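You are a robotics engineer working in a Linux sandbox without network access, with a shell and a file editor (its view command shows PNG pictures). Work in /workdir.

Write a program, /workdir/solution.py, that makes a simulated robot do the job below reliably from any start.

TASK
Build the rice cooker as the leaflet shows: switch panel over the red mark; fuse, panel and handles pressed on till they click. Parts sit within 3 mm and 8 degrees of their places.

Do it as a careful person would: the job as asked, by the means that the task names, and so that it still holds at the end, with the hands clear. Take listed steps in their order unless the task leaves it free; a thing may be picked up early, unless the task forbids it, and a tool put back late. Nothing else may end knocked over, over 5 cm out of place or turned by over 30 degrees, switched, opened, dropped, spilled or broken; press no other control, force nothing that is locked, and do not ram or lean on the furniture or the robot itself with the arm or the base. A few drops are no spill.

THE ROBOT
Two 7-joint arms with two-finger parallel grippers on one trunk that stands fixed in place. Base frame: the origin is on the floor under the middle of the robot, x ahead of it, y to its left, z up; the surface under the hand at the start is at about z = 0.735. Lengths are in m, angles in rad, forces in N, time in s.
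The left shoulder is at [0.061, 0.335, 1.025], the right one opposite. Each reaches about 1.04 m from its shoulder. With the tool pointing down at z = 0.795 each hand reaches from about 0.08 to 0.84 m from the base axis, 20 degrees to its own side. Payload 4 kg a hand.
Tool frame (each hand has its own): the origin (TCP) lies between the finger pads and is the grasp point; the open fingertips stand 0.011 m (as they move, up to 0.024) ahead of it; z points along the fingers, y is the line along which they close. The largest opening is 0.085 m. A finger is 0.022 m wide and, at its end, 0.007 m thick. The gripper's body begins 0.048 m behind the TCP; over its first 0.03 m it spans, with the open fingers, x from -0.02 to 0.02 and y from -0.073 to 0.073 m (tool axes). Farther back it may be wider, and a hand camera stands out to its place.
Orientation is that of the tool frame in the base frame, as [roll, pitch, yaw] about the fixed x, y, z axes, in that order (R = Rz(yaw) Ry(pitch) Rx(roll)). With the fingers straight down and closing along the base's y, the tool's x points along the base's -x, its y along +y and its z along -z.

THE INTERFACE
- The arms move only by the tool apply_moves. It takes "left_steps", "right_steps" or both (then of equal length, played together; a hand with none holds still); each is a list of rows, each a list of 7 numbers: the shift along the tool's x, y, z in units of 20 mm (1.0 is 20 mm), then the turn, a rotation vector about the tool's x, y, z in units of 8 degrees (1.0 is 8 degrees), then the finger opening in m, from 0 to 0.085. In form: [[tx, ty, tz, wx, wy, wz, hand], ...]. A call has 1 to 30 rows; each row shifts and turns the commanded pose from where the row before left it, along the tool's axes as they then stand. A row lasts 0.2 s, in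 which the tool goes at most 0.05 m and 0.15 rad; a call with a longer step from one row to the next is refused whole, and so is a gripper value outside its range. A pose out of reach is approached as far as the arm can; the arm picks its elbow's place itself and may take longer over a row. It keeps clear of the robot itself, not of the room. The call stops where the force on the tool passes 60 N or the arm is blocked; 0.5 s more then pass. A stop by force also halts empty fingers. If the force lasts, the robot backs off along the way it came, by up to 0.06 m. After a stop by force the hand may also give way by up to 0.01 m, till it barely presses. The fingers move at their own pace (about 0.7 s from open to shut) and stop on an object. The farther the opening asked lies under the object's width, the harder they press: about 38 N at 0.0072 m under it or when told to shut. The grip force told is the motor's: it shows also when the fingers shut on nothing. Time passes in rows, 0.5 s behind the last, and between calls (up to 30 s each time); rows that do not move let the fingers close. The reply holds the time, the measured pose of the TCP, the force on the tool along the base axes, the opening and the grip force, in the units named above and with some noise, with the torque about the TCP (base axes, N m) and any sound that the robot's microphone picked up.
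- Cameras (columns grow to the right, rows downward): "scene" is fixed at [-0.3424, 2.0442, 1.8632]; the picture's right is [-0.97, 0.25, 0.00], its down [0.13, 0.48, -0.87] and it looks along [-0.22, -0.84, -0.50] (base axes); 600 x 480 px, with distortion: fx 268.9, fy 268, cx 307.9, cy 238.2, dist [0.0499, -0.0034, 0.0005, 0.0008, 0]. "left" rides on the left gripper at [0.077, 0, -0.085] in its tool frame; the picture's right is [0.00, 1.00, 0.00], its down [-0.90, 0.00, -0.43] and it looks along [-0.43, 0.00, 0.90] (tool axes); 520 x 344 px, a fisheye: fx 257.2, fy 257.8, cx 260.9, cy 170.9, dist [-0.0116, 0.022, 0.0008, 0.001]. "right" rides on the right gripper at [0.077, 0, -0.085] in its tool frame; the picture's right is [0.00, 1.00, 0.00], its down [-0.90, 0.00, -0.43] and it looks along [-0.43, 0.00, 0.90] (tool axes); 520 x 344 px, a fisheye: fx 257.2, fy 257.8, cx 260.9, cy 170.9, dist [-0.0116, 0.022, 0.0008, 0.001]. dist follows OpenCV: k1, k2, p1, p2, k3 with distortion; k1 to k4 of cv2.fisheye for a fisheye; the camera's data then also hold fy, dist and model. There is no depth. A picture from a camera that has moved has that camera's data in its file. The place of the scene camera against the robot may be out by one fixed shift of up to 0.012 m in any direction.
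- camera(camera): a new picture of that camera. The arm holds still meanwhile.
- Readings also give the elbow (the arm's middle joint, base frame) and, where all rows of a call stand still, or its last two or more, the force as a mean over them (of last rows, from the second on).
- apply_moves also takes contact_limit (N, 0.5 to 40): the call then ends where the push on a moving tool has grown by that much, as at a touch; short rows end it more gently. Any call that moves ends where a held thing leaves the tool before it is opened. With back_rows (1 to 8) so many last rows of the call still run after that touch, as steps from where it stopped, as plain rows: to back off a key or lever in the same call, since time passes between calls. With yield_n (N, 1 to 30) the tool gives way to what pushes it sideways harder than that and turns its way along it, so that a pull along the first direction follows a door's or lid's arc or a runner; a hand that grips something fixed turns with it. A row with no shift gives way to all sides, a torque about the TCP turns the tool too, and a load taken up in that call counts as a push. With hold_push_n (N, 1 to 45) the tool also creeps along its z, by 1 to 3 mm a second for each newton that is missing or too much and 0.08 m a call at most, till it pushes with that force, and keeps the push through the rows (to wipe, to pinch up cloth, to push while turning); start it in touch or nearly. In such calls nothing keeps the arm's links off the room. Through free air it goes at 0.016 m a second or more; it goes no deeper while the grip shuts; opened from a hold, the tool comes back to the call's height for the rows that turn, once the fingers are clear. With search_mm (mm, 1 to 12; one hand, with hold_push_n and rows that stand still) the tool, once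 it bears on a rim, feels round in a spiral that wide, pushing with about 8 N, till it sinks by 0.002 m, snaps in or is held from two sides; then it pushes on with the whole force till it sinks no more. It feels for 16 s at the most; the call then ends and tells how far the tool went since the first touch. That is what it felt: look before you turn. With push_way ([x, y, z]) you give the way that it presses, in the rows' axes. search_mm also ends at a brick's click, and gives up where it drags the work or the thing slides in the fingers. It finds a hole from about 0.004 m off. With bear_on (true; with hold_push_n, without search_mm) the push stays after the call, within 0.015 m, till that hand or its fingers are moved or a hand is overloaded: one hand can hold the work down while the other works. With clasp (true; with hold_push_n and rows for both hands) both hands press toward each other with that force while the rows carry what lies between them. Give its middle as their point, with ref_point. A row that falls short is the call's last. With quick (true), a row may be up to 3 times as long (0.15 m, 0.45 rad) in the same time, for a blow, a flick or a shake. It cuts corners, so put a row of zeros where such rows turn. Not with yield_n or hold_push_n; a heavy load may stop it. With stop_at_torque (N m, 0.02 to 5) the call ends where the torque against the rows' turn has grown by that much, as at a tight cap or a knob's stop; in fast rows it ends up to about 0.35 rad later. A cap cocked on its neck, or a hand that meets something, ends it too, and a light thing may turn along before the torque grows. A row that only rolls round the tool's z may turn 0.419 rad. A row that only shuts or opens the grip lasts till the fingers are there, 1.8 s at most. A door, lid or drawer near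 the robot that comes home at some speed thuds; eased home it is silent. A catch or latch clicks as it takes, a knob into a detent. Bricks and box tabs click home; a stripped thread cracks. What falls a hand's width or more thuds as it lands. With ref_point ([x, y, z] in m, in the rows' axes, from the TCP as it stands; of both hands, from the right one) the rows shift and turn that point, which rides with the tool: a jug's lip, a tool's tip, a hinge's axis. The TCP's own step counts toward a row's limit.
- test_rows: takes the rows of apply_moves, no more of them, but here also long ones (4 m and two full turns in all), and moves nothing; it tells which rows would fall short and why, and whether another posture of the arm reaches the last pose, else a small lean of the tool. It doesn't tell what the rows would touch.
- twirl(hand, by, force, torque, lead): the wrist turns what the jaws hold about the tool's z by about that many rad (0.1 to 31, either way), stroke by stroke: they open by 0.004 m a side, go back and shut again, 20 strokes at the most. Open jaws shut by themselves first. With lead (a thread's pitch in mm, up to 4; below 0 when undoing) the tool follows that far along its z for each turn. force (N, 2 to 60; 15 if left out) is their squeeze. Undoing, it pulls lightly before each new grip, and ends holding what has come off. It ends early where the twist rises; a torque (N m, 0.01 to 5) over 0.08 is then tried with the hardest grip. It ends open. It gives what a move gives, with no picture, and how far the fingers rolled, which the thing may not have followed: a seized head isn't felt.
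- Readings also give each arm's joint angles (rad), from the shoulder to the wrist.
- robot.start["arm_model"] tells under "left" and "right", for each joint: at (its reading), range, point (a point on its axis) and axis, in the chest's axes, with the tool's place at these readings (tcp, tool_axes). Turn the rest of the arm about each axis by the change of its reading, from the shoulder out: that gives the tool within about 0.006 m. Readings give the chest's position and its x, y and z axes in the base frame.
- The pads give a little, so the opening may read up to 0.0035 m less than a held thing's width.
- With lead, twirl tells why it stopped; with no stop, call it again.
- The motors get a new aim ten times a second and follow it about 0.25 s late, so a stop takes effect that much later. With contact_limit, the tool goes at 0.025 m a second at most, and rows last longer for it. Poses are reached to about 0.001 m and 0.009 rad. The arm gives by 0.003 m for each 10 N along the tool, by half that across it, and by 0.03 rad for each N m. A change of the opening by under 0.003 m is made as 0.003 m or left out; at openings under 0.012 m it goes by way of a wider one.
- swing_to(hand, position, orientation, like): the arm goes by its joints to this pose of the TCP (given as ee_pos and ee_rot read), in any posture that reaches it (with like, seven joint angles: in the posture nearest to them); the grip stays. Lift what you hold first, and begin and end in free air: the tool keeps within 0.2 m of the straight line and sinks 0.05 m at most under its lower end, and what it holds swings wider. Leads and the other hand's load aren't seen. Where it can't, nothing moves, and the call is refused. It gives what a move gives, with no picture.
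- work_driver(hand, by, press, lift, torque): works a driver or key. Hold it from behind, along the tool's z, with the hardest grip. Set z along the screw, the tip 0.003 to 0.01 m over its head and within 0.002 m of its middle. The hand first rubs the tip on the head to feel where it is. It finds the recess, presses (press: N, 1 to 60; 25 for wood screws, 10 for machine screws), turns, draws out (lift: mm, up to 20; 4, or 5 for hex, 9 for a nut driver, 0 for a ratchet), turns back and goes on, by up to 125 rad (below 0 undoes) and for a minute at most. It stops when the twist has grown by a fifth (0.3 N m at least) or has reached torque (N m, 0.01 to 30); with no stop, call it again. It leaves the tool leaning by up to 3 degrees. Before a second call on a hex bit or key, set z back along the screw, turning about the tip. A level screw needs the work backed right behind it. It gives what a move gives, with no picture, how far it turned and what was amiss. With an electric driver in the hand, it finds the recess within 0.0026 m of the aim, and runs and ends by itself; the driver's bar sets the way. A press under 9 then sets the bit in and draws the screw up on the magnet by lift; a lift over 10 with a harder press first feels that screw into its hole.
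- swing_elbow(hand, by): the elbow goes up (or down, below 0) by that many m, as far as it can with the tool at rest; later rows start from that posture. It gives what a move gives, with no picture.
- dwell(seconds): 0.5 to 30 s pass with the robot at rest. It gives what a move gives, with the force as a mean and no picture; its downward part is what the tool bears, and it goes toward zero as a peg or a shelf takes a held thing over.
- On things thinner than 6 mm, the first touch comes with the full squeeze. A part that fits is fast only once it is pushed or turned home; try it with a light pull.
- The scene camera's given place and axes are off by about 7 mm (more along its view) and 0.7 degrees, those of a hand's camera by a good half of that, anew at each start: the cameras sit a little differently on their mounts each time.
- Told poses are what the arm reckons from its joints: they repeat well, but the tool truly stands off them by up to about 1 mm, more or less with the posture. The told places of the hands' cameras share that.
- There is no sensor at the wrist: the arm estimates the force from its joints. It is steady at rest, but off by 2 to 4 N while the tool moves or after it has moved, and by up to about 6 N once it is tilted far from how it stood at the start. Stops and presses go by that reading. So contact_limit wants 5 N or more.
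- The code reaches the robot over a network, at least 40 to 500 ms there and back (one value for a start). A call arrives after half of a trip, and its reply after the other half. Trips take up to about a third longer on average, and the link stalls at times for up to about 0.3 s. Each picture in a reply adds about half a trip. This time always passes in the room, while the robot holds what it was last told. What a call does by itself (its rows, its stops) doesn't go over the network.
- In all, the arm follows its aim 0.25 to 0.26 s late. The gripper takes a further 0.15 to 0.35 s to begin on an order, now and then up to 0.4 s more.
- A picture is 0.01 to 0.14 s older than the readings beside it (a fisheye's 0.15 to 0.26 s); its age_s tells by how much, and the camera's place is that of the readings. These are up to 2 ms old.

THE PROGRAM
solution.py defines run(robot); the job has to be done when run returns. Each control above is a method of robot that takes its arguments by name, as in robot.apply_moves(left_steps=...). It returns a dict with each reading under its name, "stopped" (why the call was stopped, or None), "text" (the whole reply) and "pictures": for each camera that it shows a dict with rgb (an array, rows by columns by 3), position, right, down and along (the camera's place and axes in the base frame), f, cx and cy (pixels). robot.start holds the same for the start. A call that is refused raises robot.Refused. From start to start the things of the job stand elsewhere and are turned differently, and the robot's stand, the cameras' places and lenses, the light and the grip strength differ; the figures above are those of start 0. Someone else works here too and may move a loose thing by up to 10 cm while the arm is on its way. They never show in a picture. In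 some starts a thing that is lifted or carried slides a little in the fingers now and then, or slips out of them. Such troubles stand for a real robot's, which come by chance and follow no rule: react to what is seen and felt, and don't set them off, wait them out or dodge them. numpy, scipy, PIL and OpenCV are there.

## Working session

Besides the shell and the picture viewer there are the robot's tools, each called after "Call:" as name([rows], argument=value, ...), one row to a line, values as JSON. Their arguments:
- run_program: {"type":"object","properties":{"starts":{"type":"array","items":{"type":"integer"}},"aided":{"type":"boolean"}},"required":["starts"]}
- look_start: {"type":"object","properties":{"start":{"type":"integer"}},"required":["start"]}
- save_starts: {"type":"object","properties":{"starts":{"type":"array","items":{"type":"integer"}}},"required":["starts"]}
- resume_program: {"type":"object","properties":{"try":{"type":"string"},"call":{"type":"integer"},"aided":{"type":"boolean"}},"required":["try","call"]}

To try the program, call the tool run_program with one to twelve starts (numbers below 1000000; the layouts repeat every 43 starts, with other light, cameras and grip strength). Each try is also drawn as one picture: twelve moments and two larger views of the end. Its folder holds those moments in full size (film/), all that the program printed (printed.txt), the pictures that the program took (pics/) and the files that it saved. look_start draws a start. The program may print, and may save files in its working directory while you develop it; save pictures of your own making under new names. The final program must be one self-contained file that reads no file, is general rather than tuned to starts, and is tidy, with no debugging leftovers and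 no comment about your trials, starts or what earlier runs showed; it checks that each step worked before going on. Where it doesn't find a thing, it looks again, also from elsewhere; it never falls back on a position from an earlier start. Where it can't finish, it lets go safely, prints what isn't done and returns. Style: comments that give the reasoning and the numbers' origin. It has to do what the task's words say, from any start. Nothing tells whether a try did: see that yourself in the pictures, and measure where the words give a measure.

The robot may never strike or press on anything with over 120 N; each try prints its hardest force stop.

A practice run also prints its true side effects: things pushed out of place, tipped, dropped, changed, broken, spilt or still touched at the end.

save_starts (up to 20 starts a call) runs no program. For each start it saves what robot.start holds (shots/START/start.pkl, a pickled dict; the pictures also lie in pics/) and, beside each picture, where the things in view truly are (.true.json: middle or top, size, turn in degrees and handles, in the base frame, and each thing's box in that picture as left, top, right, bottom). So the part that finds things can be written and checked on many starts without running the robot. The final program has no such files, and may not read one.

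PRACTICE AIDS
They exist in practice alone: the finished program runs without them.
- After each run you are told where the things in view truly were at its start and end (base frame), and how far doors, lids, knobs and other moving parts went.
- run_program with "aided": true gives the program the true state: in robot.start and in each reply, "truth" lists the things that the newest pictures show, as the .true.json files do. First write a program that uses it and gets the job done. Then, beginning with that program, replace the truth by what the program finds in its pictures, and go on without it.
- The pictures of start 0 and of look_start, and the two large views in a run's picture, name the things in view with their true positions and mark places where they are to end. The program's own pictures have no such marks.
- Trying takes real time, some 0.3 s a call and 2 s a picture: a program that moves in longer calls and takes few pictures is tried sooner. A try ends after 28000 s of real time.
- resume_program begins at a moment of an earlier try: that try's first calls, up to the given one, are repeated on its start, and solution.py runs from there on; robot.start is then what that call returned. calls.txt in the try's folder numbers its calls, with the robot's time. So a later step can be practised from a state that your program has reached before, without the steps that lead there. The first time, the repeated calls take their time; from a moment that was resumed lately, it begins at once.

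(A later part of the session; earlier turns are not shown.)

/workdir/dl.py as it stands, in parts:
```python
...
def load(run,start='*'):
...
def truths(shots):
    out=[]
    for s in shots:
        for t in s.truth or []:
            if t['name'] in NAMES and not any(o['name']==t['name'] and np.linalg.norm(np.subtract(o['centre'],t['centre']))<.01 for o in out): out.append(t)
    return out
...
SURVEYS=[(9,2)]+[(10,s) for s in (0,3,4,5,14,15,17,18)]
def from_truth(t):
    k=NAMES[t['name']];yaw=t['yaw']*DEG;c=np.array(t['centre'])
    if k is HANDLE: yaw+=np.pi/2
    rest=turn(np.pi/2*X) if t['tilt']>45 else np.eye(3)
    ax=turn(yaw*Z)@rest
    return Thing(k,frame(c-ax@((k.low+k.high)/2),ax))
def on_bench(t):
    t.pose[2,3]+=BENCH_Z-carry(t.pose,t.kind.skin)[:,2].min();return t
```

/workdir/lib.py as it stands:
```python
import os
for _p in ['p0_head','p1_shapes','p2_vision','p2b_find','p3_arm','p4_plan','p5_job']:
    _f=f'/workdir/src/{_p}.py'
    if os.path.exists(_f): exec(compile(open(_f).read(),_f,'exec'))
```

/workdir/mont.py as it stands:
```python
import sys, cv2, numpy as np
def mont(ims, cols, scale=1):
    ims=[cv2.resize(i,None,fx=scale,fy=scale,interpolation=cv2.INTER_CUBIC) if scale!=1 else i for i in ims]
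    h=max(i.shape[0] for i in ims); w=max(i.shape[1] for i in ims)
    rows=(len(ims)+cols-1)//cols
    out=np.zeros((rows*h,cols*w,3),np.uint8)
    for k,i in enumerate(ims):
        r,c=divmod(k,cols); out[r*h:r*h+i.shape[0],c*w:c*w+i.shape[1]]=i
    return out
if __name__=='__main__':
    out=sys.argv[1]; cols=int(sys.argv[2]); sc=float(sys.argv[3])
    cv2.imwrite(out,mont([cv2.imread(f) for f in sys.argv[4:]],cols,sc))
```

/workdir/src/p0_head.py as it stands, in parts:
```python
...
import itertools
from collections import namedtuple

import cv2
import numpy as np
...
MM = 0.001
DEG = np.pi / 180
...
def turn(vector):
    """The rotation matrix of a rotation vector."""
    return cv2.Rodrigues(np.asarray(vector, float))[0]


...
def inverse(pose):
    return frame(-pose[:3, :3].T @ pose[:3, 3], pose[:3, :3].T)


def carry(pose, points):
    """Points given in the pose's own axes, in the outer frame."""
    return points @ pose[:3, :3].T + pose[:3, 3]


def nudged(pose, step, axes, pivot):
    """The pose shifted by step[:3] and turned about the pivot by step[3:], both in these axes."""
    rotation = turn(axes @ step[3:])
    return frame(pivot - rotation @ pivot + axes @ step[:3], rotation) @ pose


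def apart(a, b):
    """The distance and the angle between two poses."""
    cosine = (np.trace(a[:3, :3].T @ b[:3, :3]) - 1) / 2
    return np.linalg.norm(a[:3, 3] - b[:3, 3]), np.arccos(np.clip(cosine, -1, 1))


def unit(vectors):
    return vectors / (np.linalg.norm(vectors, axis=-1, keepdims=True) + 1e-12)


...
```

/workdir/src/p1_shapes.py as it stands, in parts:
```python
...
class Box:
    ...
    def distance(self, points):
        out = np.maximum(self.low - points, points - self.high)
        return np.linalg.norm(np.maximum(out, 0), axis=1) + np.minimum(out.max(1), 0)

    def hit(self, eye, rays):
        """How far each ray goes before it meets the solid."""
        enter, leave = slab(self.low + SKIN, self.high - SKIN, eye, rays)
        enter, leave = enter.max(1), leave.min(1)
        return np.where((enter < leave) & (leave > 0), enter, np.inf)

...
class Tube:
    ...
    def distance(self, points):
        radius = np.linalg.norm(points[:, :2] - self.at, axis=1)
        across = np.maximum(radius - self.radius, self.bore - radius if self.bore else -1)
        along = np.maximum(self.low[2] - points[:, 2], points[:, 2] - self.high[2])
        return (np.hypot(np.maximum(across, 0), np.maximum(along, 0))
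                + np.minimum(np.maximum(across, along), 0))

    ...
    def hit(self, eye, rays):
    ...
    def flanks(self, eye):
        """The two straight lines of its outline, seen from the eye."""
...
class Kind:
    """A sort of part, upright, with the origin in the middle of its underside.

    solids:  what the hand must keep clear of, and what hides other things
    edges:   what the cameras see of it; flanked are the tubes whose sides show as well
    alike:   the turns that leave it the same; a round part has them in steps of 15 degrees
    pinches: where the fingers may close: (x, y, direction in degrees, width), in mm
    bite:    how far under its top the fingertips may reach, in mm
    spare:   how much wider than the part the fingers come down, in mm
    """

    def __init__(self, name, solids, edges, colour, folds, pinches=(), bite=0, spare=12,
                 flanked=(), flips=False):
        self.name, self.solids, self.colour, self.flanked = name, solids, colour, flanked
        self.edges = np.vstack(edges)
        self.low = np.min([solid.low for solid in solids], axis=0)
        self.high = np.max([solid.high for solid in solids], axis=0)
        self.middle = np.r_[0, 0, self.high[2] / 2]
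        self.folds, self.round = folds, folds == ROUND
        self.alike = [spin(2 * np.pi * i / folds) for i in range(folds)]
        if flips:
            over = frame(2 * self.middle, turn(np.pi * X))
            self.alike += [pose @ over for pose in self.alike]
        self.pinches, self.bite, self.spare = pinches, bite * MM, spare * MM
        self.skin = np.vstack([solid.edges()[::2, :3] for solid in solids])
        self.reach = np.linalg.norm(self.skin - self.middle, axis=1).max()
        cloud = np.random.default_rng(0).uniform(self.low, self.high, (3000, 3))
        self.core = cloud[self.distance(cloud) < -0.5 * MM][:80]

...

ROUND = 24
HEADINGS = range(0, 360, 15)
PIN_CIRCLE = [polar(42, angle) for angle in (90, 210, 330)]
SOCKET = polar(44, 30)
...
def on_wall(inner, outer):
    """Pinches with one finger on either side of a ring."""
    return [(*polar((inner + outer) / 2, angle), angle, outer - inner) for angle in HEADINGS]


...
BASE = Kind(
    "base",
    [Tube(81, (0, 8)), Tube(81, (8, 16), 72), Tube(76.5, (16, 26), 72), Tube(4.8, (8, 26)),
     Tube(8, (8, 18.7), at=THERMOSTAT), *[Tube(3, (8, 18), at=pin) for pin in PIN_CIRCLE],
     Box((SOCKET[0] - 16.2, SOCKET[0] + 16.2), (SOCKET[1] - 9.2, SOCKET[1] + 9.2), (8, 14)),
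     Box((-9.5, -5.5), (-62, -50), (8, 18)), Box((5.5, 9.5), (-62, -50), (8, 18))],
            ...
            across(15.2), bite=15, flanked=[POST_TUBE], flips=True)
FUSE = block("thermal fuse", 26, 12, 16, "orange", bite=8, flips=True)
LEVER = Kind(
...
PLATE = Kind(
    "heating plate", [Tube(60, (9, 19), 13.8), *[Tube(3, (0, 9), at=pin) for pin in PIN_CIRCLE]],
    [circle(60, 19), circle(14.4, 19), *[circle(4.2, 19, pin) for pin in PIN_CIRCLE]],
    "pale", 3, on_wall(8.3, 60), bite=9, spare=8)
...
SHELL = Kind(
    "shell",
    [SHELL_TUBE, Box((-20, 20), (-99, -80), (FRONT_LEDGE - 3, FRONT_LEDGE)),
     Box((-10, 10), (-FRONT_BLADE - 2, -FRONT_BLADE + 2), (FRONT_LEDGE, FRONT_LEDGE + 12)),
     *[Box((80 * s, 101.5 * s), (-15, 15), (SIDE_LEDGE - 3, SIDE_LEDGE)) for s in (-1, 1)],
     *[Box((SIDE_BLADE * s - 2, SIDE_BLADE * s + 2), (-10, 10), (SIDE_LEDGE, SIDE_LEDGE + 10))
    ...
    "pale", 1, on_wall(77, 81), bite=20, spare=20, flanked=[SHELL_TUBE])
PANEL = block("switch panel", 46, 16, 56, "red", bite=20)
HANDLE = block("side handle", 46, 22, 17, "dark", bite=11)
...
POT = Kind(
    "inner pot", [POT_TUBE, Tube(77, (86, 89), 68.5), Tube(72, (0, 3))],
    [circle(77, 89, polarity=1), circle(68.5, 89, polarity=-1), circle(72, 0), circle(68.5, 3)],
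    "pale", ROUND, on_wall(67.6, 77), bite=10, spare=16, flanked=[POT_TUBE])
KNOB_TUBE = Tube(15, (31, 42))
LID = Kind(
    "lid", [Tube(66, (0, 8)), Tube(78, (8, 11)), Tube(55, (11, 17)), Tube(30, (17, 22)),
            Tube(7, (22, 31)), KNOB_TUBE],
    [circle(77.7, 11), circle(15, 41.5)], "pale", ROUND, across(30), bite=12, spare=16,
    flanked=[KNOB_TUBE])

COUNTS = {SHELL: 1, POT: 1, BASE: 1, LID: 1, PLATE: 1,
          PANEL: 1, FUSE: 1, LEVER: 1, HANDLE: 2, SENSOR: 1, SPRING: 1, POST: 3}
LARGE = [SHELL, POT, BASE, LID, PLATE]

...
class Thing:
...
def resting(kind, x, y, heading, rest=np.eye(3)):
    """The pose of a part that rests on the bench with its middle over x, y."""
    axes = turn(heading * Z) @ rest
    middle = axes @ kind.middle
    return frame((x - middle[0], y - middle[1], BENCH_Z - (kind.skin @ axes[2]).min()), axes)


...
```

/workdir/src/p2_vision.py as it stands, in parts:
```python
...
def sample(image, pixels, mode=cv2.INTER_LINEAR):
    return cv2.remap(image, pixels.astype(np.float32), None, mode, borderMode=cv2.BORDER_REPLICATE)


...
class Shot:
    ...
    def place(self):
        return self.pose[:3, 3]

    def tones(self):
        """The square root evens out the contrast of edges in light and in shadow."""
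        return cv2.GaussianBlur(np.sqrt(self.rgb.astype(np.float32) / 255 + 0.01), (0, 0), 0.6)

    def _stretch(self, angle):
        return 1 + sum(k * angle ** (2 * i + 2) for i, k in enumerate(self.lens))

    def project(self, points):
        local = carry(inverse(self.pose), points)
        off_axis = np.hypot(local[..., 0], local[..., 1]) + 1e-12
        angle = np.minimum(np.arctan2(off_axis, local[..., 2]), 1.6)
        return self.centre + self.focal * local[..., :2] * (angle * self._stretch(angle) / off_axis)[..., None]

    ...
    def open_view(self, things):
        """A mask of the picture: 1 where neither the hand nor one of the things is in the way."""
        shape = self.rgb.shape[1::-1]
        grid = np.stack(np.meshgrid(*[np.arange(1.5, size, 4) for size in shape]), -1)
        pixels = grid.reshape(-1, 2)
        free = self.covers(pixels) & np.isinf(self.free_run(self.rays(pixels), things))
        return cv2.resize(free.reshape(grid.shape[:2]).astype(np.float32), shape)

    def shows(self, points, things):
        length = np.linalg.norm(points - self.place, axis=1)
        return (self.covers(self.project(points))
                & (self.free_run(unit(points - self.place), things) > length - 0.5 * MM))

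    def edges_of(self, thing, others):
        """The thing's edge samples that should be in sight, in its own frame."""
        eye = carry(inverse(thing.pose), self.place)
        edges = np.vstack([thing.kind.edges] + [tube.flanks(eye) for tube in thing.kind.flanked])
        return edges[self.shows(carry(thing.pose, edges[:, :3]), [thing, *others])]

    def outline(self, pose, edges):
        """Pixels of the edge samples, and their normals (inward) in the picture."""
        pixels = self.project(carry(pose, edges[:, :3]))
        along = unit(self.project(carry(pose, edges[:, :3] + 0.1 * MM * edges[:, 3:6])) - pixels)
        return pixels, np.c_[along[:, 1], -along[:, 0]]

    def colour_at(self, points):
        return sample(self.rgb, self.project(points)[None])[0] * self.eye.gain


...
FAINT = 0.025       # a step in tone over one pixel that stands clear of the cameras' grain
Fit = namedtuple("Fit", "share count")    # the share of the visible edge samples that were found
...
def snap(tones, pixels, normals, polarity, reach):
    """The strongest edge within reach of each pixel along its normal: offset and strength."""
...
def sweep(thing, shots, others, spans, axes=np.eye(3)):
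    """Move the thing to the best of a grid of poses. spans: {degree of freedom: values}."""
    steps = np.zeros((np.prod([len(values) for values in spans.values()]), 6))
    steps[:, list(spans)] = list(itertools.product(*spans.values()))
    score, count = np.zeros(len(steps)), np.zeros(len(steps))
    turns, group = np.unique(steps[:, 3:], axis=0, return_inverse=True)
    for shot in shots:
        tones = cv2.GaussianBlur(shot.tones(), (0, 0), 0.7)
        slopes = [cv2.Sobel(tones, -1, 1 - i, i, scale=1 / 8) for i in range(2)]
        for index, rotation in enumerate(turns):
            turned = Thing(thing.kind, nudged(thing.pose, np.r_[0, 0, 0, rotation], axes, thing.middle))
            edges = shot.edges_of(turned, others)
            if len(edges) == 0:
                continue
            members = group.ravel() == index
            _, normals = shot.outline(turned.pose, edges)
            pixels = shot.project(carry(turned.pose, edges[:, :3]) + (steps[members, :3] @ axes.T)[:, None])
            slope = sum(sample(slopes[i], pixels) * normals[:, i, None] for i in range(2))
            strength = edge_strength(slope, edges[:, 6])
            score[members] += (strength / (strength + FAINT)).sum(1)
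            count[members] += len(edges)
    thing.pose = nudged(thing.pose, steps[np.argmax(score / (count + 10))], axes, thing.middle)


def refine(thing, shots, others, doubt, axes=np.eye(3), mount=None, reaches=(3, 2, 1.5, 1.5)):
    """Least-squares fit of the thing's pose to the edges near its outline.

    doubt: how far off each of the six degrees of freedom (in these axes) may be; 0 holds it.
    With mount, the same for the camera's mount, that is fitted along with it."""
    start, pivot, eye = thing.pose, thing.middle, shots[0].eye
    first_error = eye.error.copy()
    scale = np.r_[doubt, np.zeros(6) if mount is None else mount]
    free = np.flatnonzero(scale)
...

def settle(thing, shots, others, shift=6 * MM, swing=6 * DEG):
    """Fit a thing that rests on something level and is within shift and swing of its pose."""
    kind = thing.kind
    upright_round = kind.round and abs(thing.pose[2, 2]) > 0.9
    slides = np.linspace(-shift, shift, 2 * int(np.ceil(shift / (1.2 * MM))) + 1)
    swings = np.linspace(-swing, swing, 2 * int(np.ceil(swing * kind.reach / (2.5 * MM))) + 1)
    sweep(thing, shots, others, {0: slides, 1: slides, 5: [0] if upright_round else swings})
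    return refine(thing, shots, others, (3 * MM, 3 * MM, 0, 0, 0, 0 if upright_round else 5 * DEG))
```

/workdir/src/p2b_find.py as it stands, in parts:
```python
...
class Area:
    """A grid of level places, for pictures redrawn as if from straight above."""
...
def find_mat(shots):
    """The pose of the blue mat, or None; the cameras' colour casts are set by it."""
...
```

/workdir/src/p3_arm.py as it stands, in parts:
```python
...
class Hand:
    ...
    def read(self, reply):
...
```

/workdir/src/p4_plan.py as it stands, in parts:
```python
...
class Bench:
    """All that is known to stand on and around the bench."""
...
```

View /workdir/v/a.png

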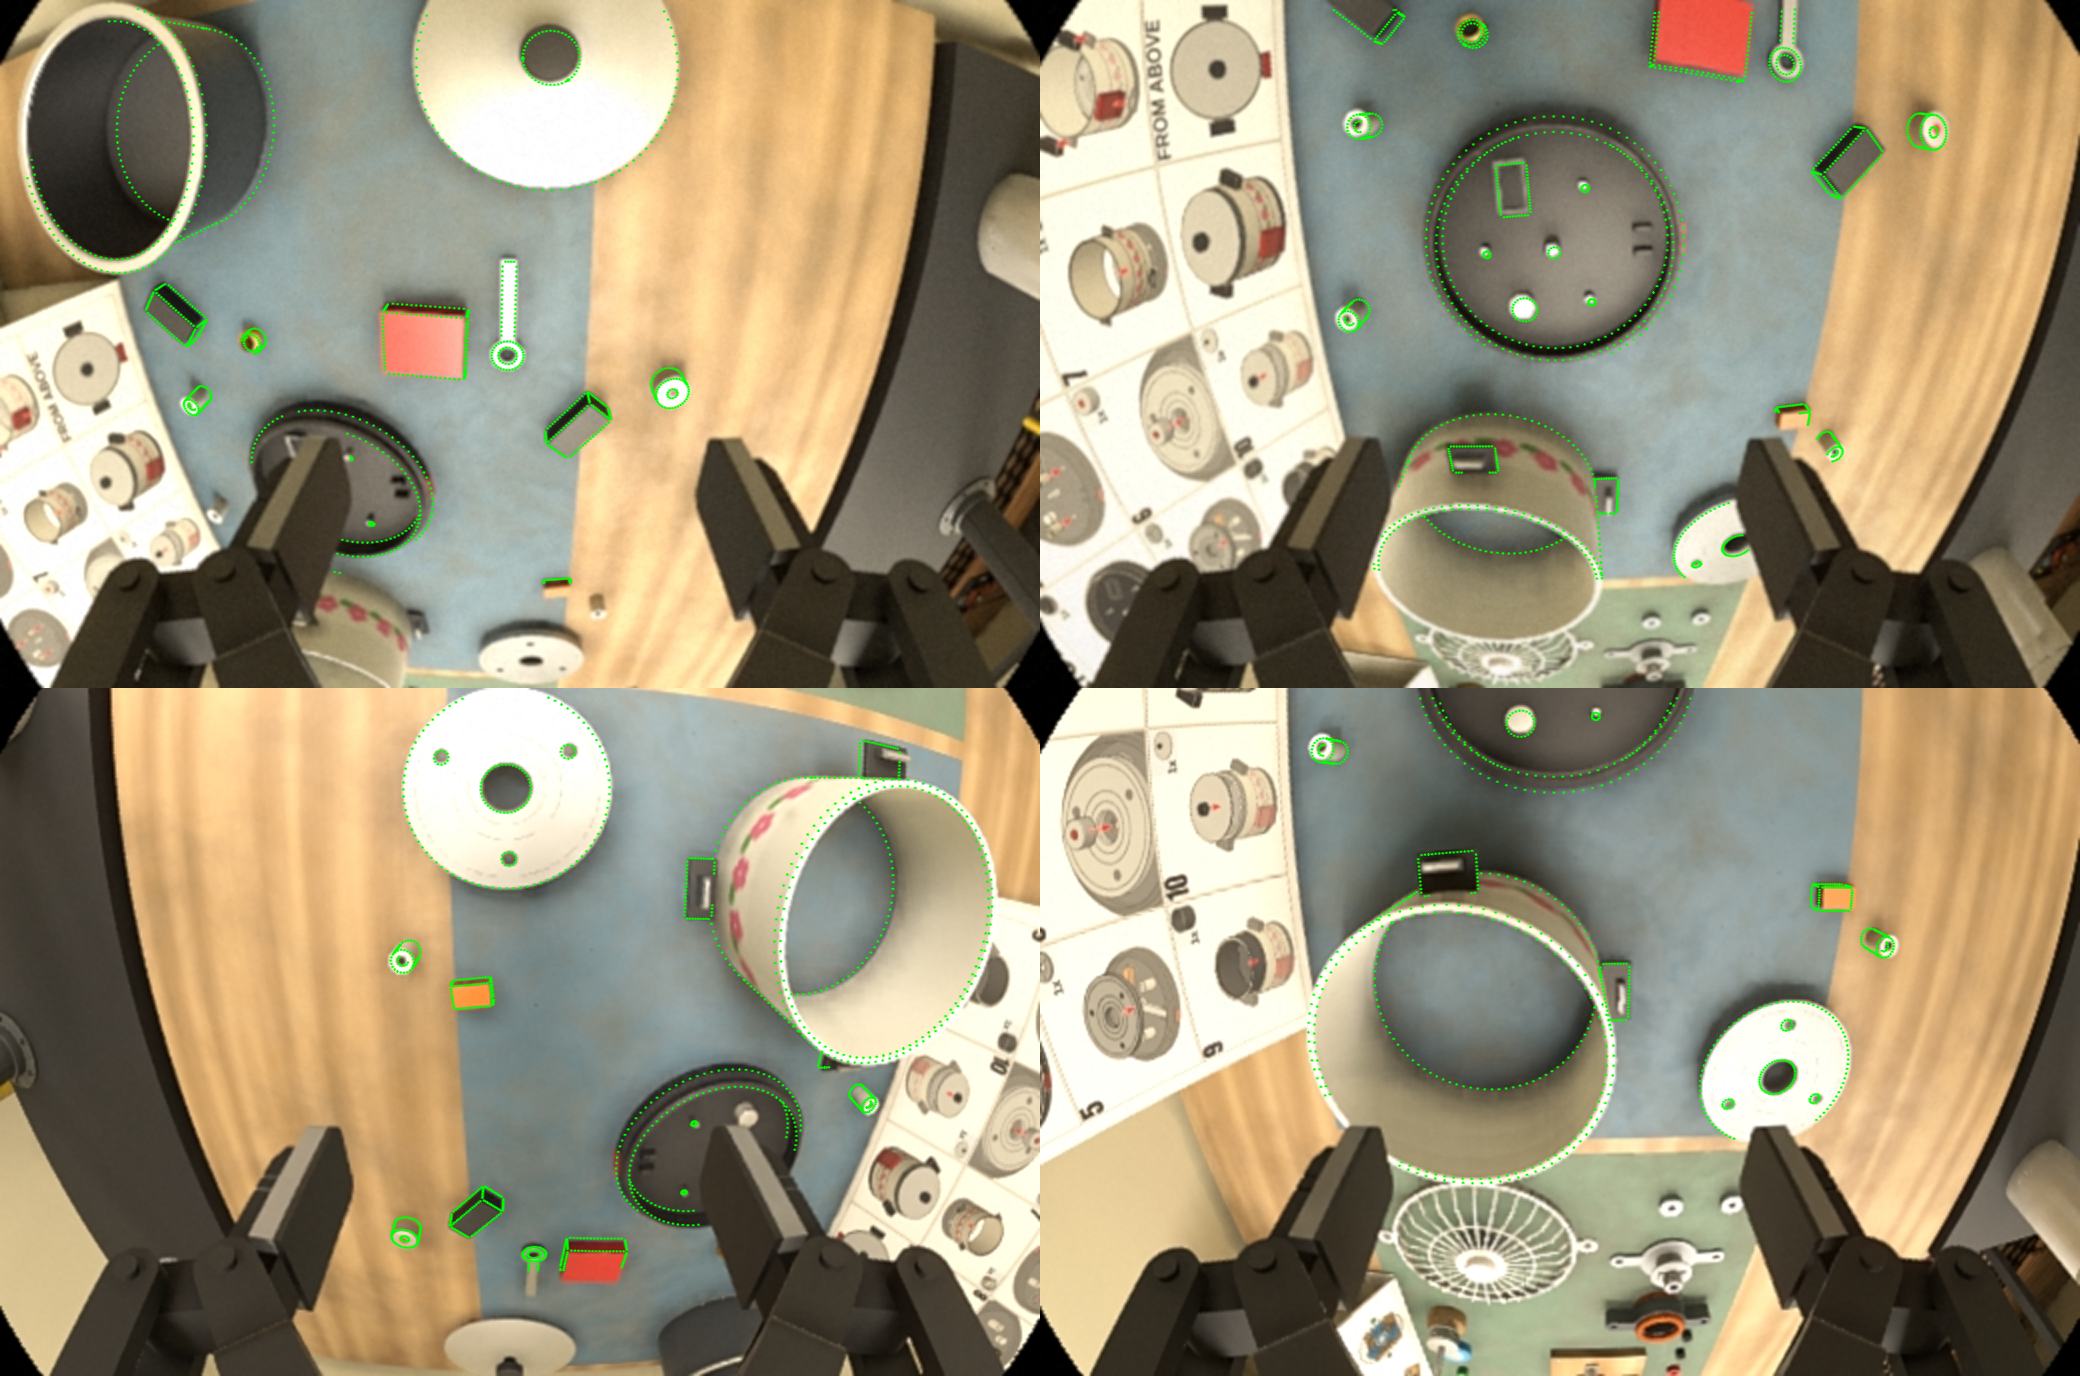

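```bash
cd /workdir && python - <<'EOF'
p='/workdir/src/p2_vision.py'
s=open(p).read()
a=s.index('def refine(');b=s.index('def settle(')
s=s[:a]+'''def refine(things, shots, others, doubt, axes=np.eye(3), mount=np.zeros(6), reaches=(3, 2, 1.5, 1.5)):
    """Least-squares fit of the things' poses to the edges near their outlines.

    doubt: how far off each of the six degrees of freedom (in these axes) may be; 0 holds it.
    mount: the same for the cameras' mounts, which are then fitted along with the things."""
    eyes = list(dict.fromkeys(shot.eye for shot in shots))
    starts, errors = [(thing.pose, thing.middle) for thing in things], [eye.error for eye in eyes]
    scale = np.array([doubt] * len(things) + [mount] * len(eyes), float)
    free = np.nonzero(scale)

    def adopt(values):
        steps = np.zeros(scale.shape)
        steps[free] = values * scale[free]
        for thing, (start, pivot), step in zip(things, starts, steps):
            thing.pose = nudged(start, step, axes, pivot)
        for eye, error, step in zip(eyes, errors, steps[len(things):]):
            eye.error = error + step

    def misses():
        return np.concatenate([((shot.project(carry(thing.pose, points)) - found) * normals).sum(1)
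                               for shot, thing, points, found, normals in matches])

    values = np.zeros(len(free[0]))
    for reach in reaches:
        matches, strengths = [], []
        for shot, thing in itertools.product(shots, things):
            edges = shot.edges_of(thing, [other for other in things + others if other is not thing])
            if len(edges):
                pixels, normals = shot.outline(thing.pose, edges)
                offset, strength = snap(shot.tones, pixels, normals, edges[:, 6], reach)
                matches.append((shot, thing, edges[:, :3], pixels + offset[:, None] * normals, normals))
                strengths.append(strength)
        if not matches:
            return Fit(0, 0)
        strength, miss, slopes = np.concatenate(strengths), misses(), []
        for probe in np.eye(len(values)) * 1e-3:
            adopt(values + probe)
            slopes.append((misses() - miss) / 1e-3)
        slopes, change = np.reshape(slopes, (len(values), len(miss))).T, np.zeros(len(values))
        for _ in range(5):
            # Neighbouring samples err together, so each counts as good to one pixel only.
            weight = strength ** 2 / (strength ** 2 + (2 * FAINT) ** 2)
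            weight = weight / (1 + ((miss + slopes @ change) / (reach / 3)) ** 2)
            change = -np.linalg.solve(slopes.T * weight @ slopes + np.eye(len(values)),
                                      slopes.T @ (weight * miss) + values)
        values = values + change
        adopt(values)
    return Fit(np.mean((np.abs(misses()) < 0.8) & (strength > FAINT)), len(strength))


'''+s[b:]
s=s.replace('return refine(thing, shots','return refine([thing], shots')
s=s.replace('''    def tones(self):
''','''    @cached_property
    def tones(self):
''')
s=s.replace('''    def _stretch(self''','''    @cached_property
    def slopes(self):
        smooth = cv2.GaussianBlur(self.tones, (0, 0), 0.7)
        return [cv2.Sobel(smooth, -1, 1 - i, i, scale=1 / 8) for i in range(2)]

    def _stretch(self''')
s=s.replace('''        tones = cv2.GaussianBlur(shot.tones(), (0, 0), 0.7)
        slopes = [cv2.Sobel(tones, -1, 1 - i, i, scale=1 / 8) for i in range(2)]
''','').replace('sample(slopes[i], pixels)','sample(shot.slopes[i], pixels)')
open(p,'w').write(s)
p='/workdir/src/p0_head.py'
s=open(p).read()
s=s.replace('from collections import namedtuple\n','from collections import namedtuple\nfrom functools import cached_property\n')
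open(p,'w').write(s)
p='/workdir/src/p1_shapes.py'
s=open(p).read()
s=s.replace('''                 flanked=(), flips=False):
''','''                 flanked=(), flips=False, rests=()):
''').replace('''        self.folds, self.round = folds, folds == ROUND
''','''        self.folds, self.round, self.rests = folds, folds == ROUND, [np.eye(3), *rests]
''').replace('''    spare:   how much''','''    rests:   the ways it can lie on the bench besides upright
    spare:   how much''')
s=s.replace('''ROUND = 24
''','''ROUND = 24
ON_SIDE, ON_END = turn(np.pi / 2 * X), turn(np.pi / 2 * Y)
''')
s=s.replace('bite=8, flips=True)','bite=8, flips=True, rests=[ON_SIDE])').replace('"red", bite=20)','"red", bite=20, rests=[ON_SIDE])')
open(p,'w').write(s)
EOF
cat >> src/p2b_find.py <<'EOF'


def has_colour(thing, shots, others):
    """Whether the pictures show the thing's colour where it is thought to be."""
    points, seen = carry(thing.pose, thing.kind.core), []
    for shot in shots:
        shown = shot.shows(points, others)
        if shown.mean() > 0.3:
            seen.append(np.median(shot.colour_at(points[shown]), axis=0))
    if not seen:
        return False
    red, green, blue = np.median(seen, axis=0) + 4
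    grey = 0.75 < red / green < 1.35 and 0.8 < green / blue < 1.3
    return {"dark": grey and green < 125, "pale": grey and green > 85, "red": red > 1.6 * green,
            "orange": red > 1.1 * green > 1.3 * blue, "gold": green > 1.1 * blue}[thing.kind.colour]


def edge_field(area, shots, masks, z):
    """The edges that lie at this height, as vectors of twice their direction, so that light
    and dark sides count alike. Edges at other heights do not line up between the pictures."""
    total, weight = 0, 0.7
    for shot, mask in zip(shots, masks):
        pixels = area.pixels(shot, z)
        tones = sample(shot.tones, pixels)
        dx, dy = (cv2.Sobel(tones, -1, 1 - i, i, scale=1 / 8) for i in range(2))
        field = np.dstack([cv2.transform(part, np.ones((1, 3))) for part in (dx * dx - dy * dy, 2 * dx * dy)])
        field /= (cv2.magnitude(*cv2.split(field)) + FAINT ** 2)[..., None]
        # A picture counts less from 0.3 m on, where its pixels grow larger than the grid's.
        square = ((area.places - shot.place[:2]) ** 2).sum(-1) + (shot.place[2] - z) ** 2
        seen = np.float32(sample(mask, pixels) * np.minimum(1, 0.3 ** 2 / square))[..., None]
        total, weight = total + field * seen, weight + seen
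    return cv2.GaussianBlur(total / weight, (0, 0), 0.8)


def likely_places(kind, rest, area, shots, masks, count):
    """The poses on the bench at which the part's upper outline best matches the edges."""
    model = Thing(kind, resting(kind, 0, 0, 0, rest))
    edges = np.vstack([kind.edges] + [tube.flanks(inverse(model.pose)[:3, 3] + rest[2]) for tube in kind.flanked])
    points, tangents = carry(model.pose, edges[:, :3]), edges[:, 3:6] @ rest.T
    above = np.array([0, 0, 100.0])
    upper = model.hit(above, unit(points - above)) > np.linalg.norm(points - above, axis=1) - MM
    levels = np.round(points[:, 2] / MM).astype(int)
    level = max(set(levels[upper]), key=lambda value: (levels[upper] == value).sum() + value / 5)
    chosen = upper & (np.abs(levels - level) < 2)
    field = edge_field(area, shots, masks, level * MM)
    # The large parts have round outlines; their heading is looked for afterwards.
    circular = kind in LARGE or (kind.round and rest[2, 2] > 0.9)
    headings = [0] if circular else np.arange(0, 2 * np.pi / min(kind.folds, 2), 2.5 * MM / kind.reach)
    half, scores = int(kind.reach / area.cell) + 2, []
    for heading in headings:
        axes = turn(heading * Z)
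        column, row = np.round(points[chosen] @ axes[:2].T / area.cell).astype(int).T + half
        doubled = 2 * np.arctan2(*(tangents[chosen] @ axes[1::-1].T).T) + np.pi
        stencil = np.zeros((2 * half + 1, 2 * half + 1, 2), np.float32)
        np.add.at(stencil, (row, column), np.c_[np.cos(doubled), np.sin(doubled)] / len(row))
        scores.append(sum(cv2.filter2D(field[..., i], -1, stencil[..., i], borderType=cv2.BORDER_CONSTANT)
                          for i in range(2)))
    score, best = np.max(scores, axis=0), np.argmax(scores, axis=0)
    peaks = np.argwhere(score == cv2.dilate(score, np.ones((11, 11))))
    peaks = sorted(map(tuple, peaks), key=lambda peak: -score[peak])[:count]
    return [(score[peak], resting(kind, *area.places[peak], headings[best[peak]], rest)) for peak in peaks]
EOF
cat > tf.py <<'EOF'
from dl import *
import sys
for run,st in SURVEYS[:int(sys.argv[1])]:
    L,shots=load(run,st); mat=find_mat(shots[:2]); bench=Bench(mat,[])
    T=[on_bench(from_truth(t)) for t in truths(shots)]
    area=Area(mat[:2,3]-(.38,.38),mat[:2,3]+(.2,.38),1.5*MM)
    t0=time.time()
    masks=[s.open_view(bench.furniture) for s in shots]
    print('start',st,time.time()-t0)
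    for k in COUNTS:
        if k is PANEL: masks=[s.open_view(bench.furniture+[t for t in T if t.kind in LARGE]) for s in shots]
        for rest in k.rests:
            t0=time.time()
            c=likely_places(k,rest,area,shots,masks,5)
            out=[]
            for sc,p in c:
                th=Thing(k,p); near=min(T,key=lambda t:np.linalg.norm((t.middle-th.middle)[:2])); d=np.linalg.norm((near.middle-th.middle)[:2])/MM
                out.append(f"{sc:.2f}{'c' if has_colour(th,shots,[]) else ' '}{'*' if near.kind is k and d<6 else ' '}{near.kind.name[-5:]}:{d:.0f}")
            print(f'  {k.name:14s}',' | '.join(out),f'{time.time()-t0:.1f}s')
EOF
python tf.py 3
```

```text
start 2 0.09800839424133301
  shell          0.58c*shell:2 | 0.28  r pot:4 | 0.18c shell:30 | 0.12c r pot:35 | 0.11c base:18 0.2s
  inner pot      0.38 *r pot:2 | 0.27c shell:5 | 0.16  base:14 | 0.10c plate:35 | 0.09c lid:60 0.1s
  base           0.56c*base:3 | 0.27c shell:11 | 0.22  plate:14 | 0.21  lid:19 | 0.20  plate:14 0.1s
  lid            0.57  base:10 | 0.39c*lid:2 | 0.35c shell:5 | 0.23c plate:16 | 0.22c plate:17 0.1s
  heating plate  0.53c*plate:1 | 0.17  base:22 | 0.16  base:11 | 0.16  base:19 | 0.16  base:9 0.1s
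  switch panel   0.33  andle:17 | 0.23  plate:42 | 0.22  h arm:20 | 0.22  shell:74 | 0.21  andle:24 1.0s
  switch panel   0.67c*panel:1 | 0.28  andle:11 | 0.28c panel:18 | 0.22  andle:11 | 0.22   fuse:37 1.0s
  thermal fuse   0.43c* fuse:0 | 0.31   fuse:16 | 0.28  panel:23 | 0.27  h arm:21 | 0.27  panel:24 0.4s
  thermal fuse   0.50c* fuse:2 | 0.29  h arm:19 | 0.27  andle:6 | 0.27  andle:8 | 0.26  h arm:29 0.4s
  switch arm     0.57c*h arm:1 | 0.27c h arm:63 | 0.27c pring:3 | 0.24c h arm:76 | 0.22  h arm:34 2.4s
  side handle    0.53c*andle:1 | 0.44  panel:16 | 0.43  panel:17 | 0.42c*andle:1 | 0.31  panel:13 0.6s
  pot sensor     0.48c*ensor:1 | 0.37c plate:1 | 0.28c h arm:3 | 0.27c pring:1 | 0.23c  fuse:6 0.1s
  sensor spring  0.48  h arm:1 | 0.38c*pring:1 | 0.32   post:7 | 0.26  ensor:4 | 0.24c  fuse:5 0.1s
  ceramic post   0.46c* post:1 | 0.46c* post:2 | 0.41c* post:2 | 0.29  pring:1 | 0.26c ensor:4 0.1s
start 0 0.0977783203125
  shell          0.61c*shell:1 | 0.32  r pot:8 | 0.15c r pot:45 | 0.10c lid:20 | 0.10c shell:53 0.1s
  inner pot      0.47 *r pot:1 | 0.34c shell:5 | 0.13c r pot:42 | 0.13  base:11 | 0.12  base:15 0.1s
  base           0.51c*base:1 | 0.30c shell:13 | 0.29c shell:13 | 0.25  lid:5 | 0.17  lid:19 0.1s
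  lid            0.55  base:7 | 0.43c*lid:3 | 0.38c shell:4 | 0.18  r pot:10 | 0.18c plate:20 0.1s
  heating plate  0.43c*plate:1 | 0.17c base:21 | 0.16  base:19 | 0.15  base:19 | 0.14c shell:15 0.1s
  switch panel   0.26  lid:78 | 0.24  shell:75 | 0.22  plate:101 | 0.20  shell:134 | 0.20  plate:140 1.0s
  switch panel   0.66c*panel:2 | 0.22  andle:19 | 0.21  andle:6 | 0.18  panel:45 | 0.18  andle:12 0.9s
  thermal fuse   0.33c* fuse:4 | 0.27  panel:23 | 0.26  panel:25 | 0.25  shell:138 | 0.25c andle:20 0.4s
  thermal fuse   0.43c* fuse:3 | 0.31  andle:7 | 0.31  andle:10 | 0.30  panel:21 | 0.29  panel:22 0.4s
  switch arm     0.43c*h arm:3 | 0.25c pring:2 | 0.23c andle:58 | 0.21c andle:42 | 0.20  panel:27 2.4s
  side handle    0.48c*andle:4 | 0.41  panel:18 | 0.39  panel:15 | 0.35c*andle:4 | 0.29  panel:11 0.6s
  pot sensor     0.40c*ensor:4 | 0.30c plate:1 | 0.23c  post:3 | 0.23c  post:1 | 0.22  andle:12 0.1s
  sensor spring  0.37c*pring:2 | 0.34   post:5 | 0.27  ensor:4 | 0.27   post:1 | 0.27c h arm:2 0.1s
  ceramic post   0.46c* post:1 | 0.44c* post:2 | 0.33c* post:4 | 0.20c plate:7 | 0.19c ensor:3 0.1s
start 3 0.09689092636108398
  shell          0.39c*shell:5 | 0.32  r pot:20 | 0.31  r pot:9 | 0.14c shell:34 | 0.14c base:17 0.1s
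  inner pot      0.37  r pot:6 | 0.23c shell:6 | 0.16  base:11 | 0.12c lid:28 | 0.12c shell:59 0.1s
  base           0.45c*base:2 | 0.27  lid:11 | 0.24  lid:20 | 0.23c shell:12 | 0.22c r pot:40 0.1s
  lid            0.56  base:5 | 0.33c lid:7 | 0.28c lid:7 | 0.28c shell:7 | 0.28c shell:5 0.1s
  heating plate  0.40c*plate:3 | 0.16  base:9 | 0.15  base:15 | 0.15  base:20 | 0.11  base:37 0.1s
  switch panel   0.29c*panel:2 | 0.27c panel:9 | 0.20  andle:41 | 0.19  lid:87 | 0.18  andle:16 1.0s
  switch panel   0.21  panel:8 | 0.18  andle:4 | 0.17c panel:23 | 0.15  andle:10 | 0.15  panel:23 1.0s
  thermal fuse   0.28c* fuse:4 | 0.27   fuse:13 | 0.22  shell:140 | 0.21  h arm:41 | 0.21  shell:164 0.4s
  thermal fuse   0.30c* fuse:4 | 0.27   fuse:12 | 0.21  andle:4 | 0.20  andle:24 | 0.19  panel:11 0.4s
  switch arm     0.30c*h arm:1 | 0.19c ensor:4 | 0.17c h arm:76 | 0.17c  post:5 | 0.16c h arm:55 2.3s
  side handle    0.28c*andle:2 | 0.26  panel:12 | 0.23c panel:10 | 0.23c*andle:4 | 0.22c andle:8 0.6s
  pot sensor     0.28c plate:2 | 0.26c*ensor:0 | 0.15c  post:2 | 0.14  andle:10 | 0.14c h arm:8 0.1s
  sensor spring  0.22c h arm:4 | 0.18   post:3 | 0.17  ensor:3 | 0.17  plate:3 | 0.16  pring:7 0.1s
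  ceramic post   0.22c* post:2 | 0.20  pring:10 | 0.16c  post:9 | 0.16c* post:2 | 0.14c plate:7 0.1s/workdir/src/p1_shapes.py:99: RuntimeWarning: divide by zero encountered in scalar divide
  spread = np.arccos(min(1, self.radius / np.linalg.norm(offset)))
```

```bash
cd /workdir && python - <<'EOF'
p='/workdir/src/p2b_find.py'
s=open(p).read()
a=s.index('def likely_places(')
s=s[:a]+'''def likely_places(kind, rest, area, shots, masks):
    """Scores and poses on the bench at which the part's upper outline matches the edges best."""
    model, above = Thing(kind, resting(kind, 0, 0, 0, rest)), np.array([0, 0, 100.0])
    upright = rest[2, 2] > 0.9
    edges = np.vstack([kind.edges] + [tube.flanks(100 * rest[2]) for tube in kind.flanked if not upright])
    points, tangents = carry(model.pose, edges[:, :3]), edges[:, 3:6] @ rest.T
    upper = model.hit(above, unit(points - above)) > np.linalg.norm(points - above, axis=1) - MM
    levels = np.round(points[:, 2] / MM).astype(int)
    level = max(set(levels[upper]), key=lambda value: (levels[upper] == value).sum() + value / 5)
    chosen = upper & (np.abs(levels - level) < 2)
    field = edge_field(area, shots, masks, level * MM)
    # The large parts have round outlines; their heading is looked for afterwards.
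    circular = kind in LARGE or (kind.round and upright)
    headings = [0] if circular else np.arange(0, 2 * np.pi / min(kind.folds, 2), 3 * MM / kind.reach)
    half, scores = int(kind.reach / area.cell) + 2, []
    for heading in headings:
        axes = turn(heading * Z)
        column, row = np.round(points[chosen] @ axes[:2].T / area.cell).astype(int).T + half
        doubled = 2 * np.arctan2(*(tangents[chosen] @ axes[1::-1].T).T) + np.pi
        stencil = np.zeros((2 * half + 1, 2 * half + 1, 2), np.float32)
        np.add.at(stencil, (row, column), np.c_[np.cos(doubled), np.sin(doubled)] / len(row))
        scores.append(sum(cv2.filter2D(field[..., i], -1, stencil[..., i], borderType=cv2.BORDER_CONSTANT)
                          for i in range(2)))
    score, best = np.max(scores, axis=0), np.argmax(scores, axis=0)
    peaks = np.argwhere((score == cv2.dilate(score, np.ones((11, 11)))) & (score > 0.12))
    return [(score[peak], resting(kind, *area.places[peak], headings[best[peak]], rest))
            for peak in map(tuple, peaks)]


def collide(thing, other):
    """Whether two things on the bench would take up the same room; the large ones are round."""
    return any(np.linalg.norm((carry(a.pose, a.kind.core) - b.middle)[:, :2], axis=1).min() < b.kind.high[1]
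               if b.kind in LARGE else b.distance(carry(a.pose, a.kind.core)).min() < 2 * MM
               for a, b in ((thing, other), (other, thing)))


def candidates(kind, area, shots, others):
    """Things of this kind that the pictures may show in the area, the likeliest first."""
    masks = [shot.open_view(others) for shot in shots]
    found = sorted((place for rest in kind.rests for place in likely_places(kind, rest, area, shots, masks)),
                   key=lambda place: -place[0])
    for _, pose in found[:60]:
        thing = Thing(kind, pose)
        if has_colour(thing, shots, others) and not any(collide(thing, other) for other in others):
            yield thing


def find_heading(thing, shots, others):
    if not thing.kind.round:
        sweep(thing, shots, others, {5: np.arange(0, 2 * np.pi / thing.kind.folds, 2 * DEG)})


# The task gives 4 mm and 0.4 degrees for the error of a hand camera's mount.
MOUNT_DOUBT = np.r_[[3 * MM] * 3, [0.4 * DEG] * 3]
ON_BENCH = np.array([4 * MM, 4 * MM, 0, 0, 0, 5 * DEG])


def calibrate(things, shots, others):
    """Fit the large parts and the cameras' mounts together. The pictures face different ways,
    so a mount's error cannot hide in the parts' places."""
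    for reaches in ((8, 8, 6, 6, 4), (4, 3, 2, 1.5, 1.5)):
        for thing in things:
            find_heading(thing, shots, [other for other in things + others if other is not thing])
        fit = refine(things, shots, others, ON_BENCH, mount=MOUNT_DOUBT, reaches=reaches)
    return fit
'''
open(p,'w').write(s)
p='/workdir/src/p1_shapes.py'
s=open(p).read()
s=s.replace('''    "pale", ROUND, on_wall(67.6, 77)''','''    "dark", ROUND, on_wall(67.6, 77)''')
s=s.replace("LARGE = [SHELL, POT, BASE, LID, PLATE]","LARGE = [SHELL, BASE, POT, LID, PLATE]").replace("{SHELL: 1, POT: 1, BASE: 1,","{SHELL: 1, BASE: 1, POT: 1,")
open(p,'w').write(s)
EOF
cat >> dl.py <<'EOF'
def err(th,T):
    t=min((t for t in T if t.kind is th.kind),key=lambda t:np.linalg.norm(t.middle-th.middle))
    a=min(apart(t.pose@s,th.pose)[1] for s in th.kind.alike)/DEG
    return (th.middle-t.middle)/MM,a
EOF
cat > tf.py <<'EOF'
from dl import *
import sys
out={}
for run,st in SURVEYS:
    L,shots=load(run,st); mat=find_mat(shots[:2]); bench=Bench(mat,[])
    T=[on_bench(from_truth(t)) for t in truths(shots)]
    area=Area(mat[:2,3]-(.38,.38),mat[:2,3]+(.2,.38),2.5*MM)
    t0=time.time()
    for k in LARGE:
        bench.things.append(next(candidates(k,area,shots,bench.things+bench.furniture)))
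    t1=time.time()
    fit=calibrate(bench.things,shots,bench.furniture)
    print('start',st,round(t1-t0,1),round(time.time()-t1,1),fit,[(s.eye.error*1000).round(1) for s in shots[:2]])
    print('   ',' '.join(f'{t.kind.name[-5:]} {err(t,T)[0][:2].round(1)} {err(t,T)[1]:.1f}' for t in bench.things))
    out[st]=([s.eye.error for s in shots[:2]],[t.pose for t in bench.things])
pickle.dump(out,open('cal.pkl','wb'))
EOF
python tf.py
```

```text
start 2 1.3 21.7 Fit(share=np.float64(0.7689298686784017), count=7158) [array([-1.2, -1.3,  3.8, -3. ,  3.2, -3.3]), array([ 0.4, -1.4,  4. , -8.1, -1.9, -3.7])]
    shell [-0.1 -0.1] 179.6 base [ 0.9 -0.3] 0.0 r pot [-0.2  1.3] 0.1 lid [2.3 0.9] 2.1 plate [-0.1 -0.9] 0.1
start 0 1.3 22.3 Fit(share=np.float64(0.8163731684366178), count=7439) [array([-1.5,  0.6, -5.8, -3.6,  5.1,  2.2]), array([ 1.7,  0.9,  2.5, -1.1,  2.4,  2.2])]
    shell [0.5 1.8] 0.4 base [1.2 0.5] 0.4 r pot [0.1 0.7] 0.1 lid [1.  0.5] 6.9 plate [-0.5  0.9] 0.1
start 3 1.4 23.4 Fit(share=np.float64(0.6954211595561807), count=6399) [array([ 0.9,  1.4,  2.8,  2.1, -0.8,  2.7]), array([ 0.6,  7.3,  0.4, -4.1, -4.9,  0.7])]
    shell [2.3 1. ] 179.4 base [1.1 0.9] 0.7 r pot [-1.2 -0.3] 1.1 lid [-0.6  0.5] 0.2 plate [0.2 2.1] 0.1
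start 4 1.3 23.3 Fit(share=np.float64(0.807878166642261), count=6829) [array([ 2.8,  4.2,  0.4, -5.3, -3.4, -3.3]), array([-6.4,  5.1, -0.6, -0.7, -3.9,  4.8])]
    shell [0.9 2. ] 179.8 base [0.9 0.5] 0.2 r pot [-0.   0.7] 4.9 lid [0.5 0.9] 4.8 plate [0.2 2.5] 0.6
start 5 1.4 23.2 Fit(share=np.float64(0.7515473032714411), count=6786) [array([-3.2, -2.2,  1.2, -4.7, -0.7, -4.8]), array([ 4.4,  2.6,  4.3,  2.3,  2.3, -3.1])]
    shell [-1.1  1.5] 179.4 base [-1.3  1.1] 0.3 r pot [-1.   2.1] 1.0 lid [0.7 1.5] 2.1 plate [-2.8  0.4] 0.2
start 14 1.3 23.1 Fit(share=np.float64(0.795481220657277), count=6816) [array([-0.3,  1.5,  5.2, -7.4,  0.5, 15.6]), array([ 0.9,  8.3, -0.1,  0.2,  3.7, -3. ])]
    shell [0.7 1.5] 179.7 base [1.3 0.7] 0.0 r pot [-0.4 -0.1] 0.0 lid [-0.1 -0.3] 4.2 plate [0.5 1.5] 0.2
start 15 1.3 22.4 Fit(share=np.float64(0.820923076923077), count=6500) [array([  2.5,   4.5,  -3. , -10.5,  -4. ,  -1.7]), array([-0.8,  1.1, -0.2,  4.1,  3.9,  5.1])]
    shell [0.1 1.8] 180.0 base [0.3 1.2] 0.2 r pot [-0.4  0.9] 0.1 lid [1.2 0.4] 3.9 plate [-0.   0.9] 0.4
start 17 1.3 22.1 Fit(share=np.float64(0.7982268419443596), count=6542) [array([-1.6,  4.3,  0.4, -6.5,  5.8, -2.9]), array([-4.7,  0.5, -2.6, -3.2, -0.9,  1.3])]
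    shell [ 2.2 -0.7] 179.7 base [ 1.9 -0.5] 0.5 r pot [-0.1 -0.6] 6.9 lid [ 0.7 -0.4] 5.9 plate [ 1.5 -0.6] 0.3
start 18 1.3 22.2 Fit(share=np.float64(0.7723738159196946), count=7073) [array([ 0.4,  1.5,  2.9, -3.5,  1.4, -1.2]), array([-3.1,  0.9, -4.3,  0.6,  7.3, -0.3])]
    shell [-0.1  1.9] 179.7 base [0.4 0.8] 0.6 r pot [-0.1  1. ] 0.1 lid [0.5 0.8] 6.2 plate [-3.2  1.4] 0.1
```

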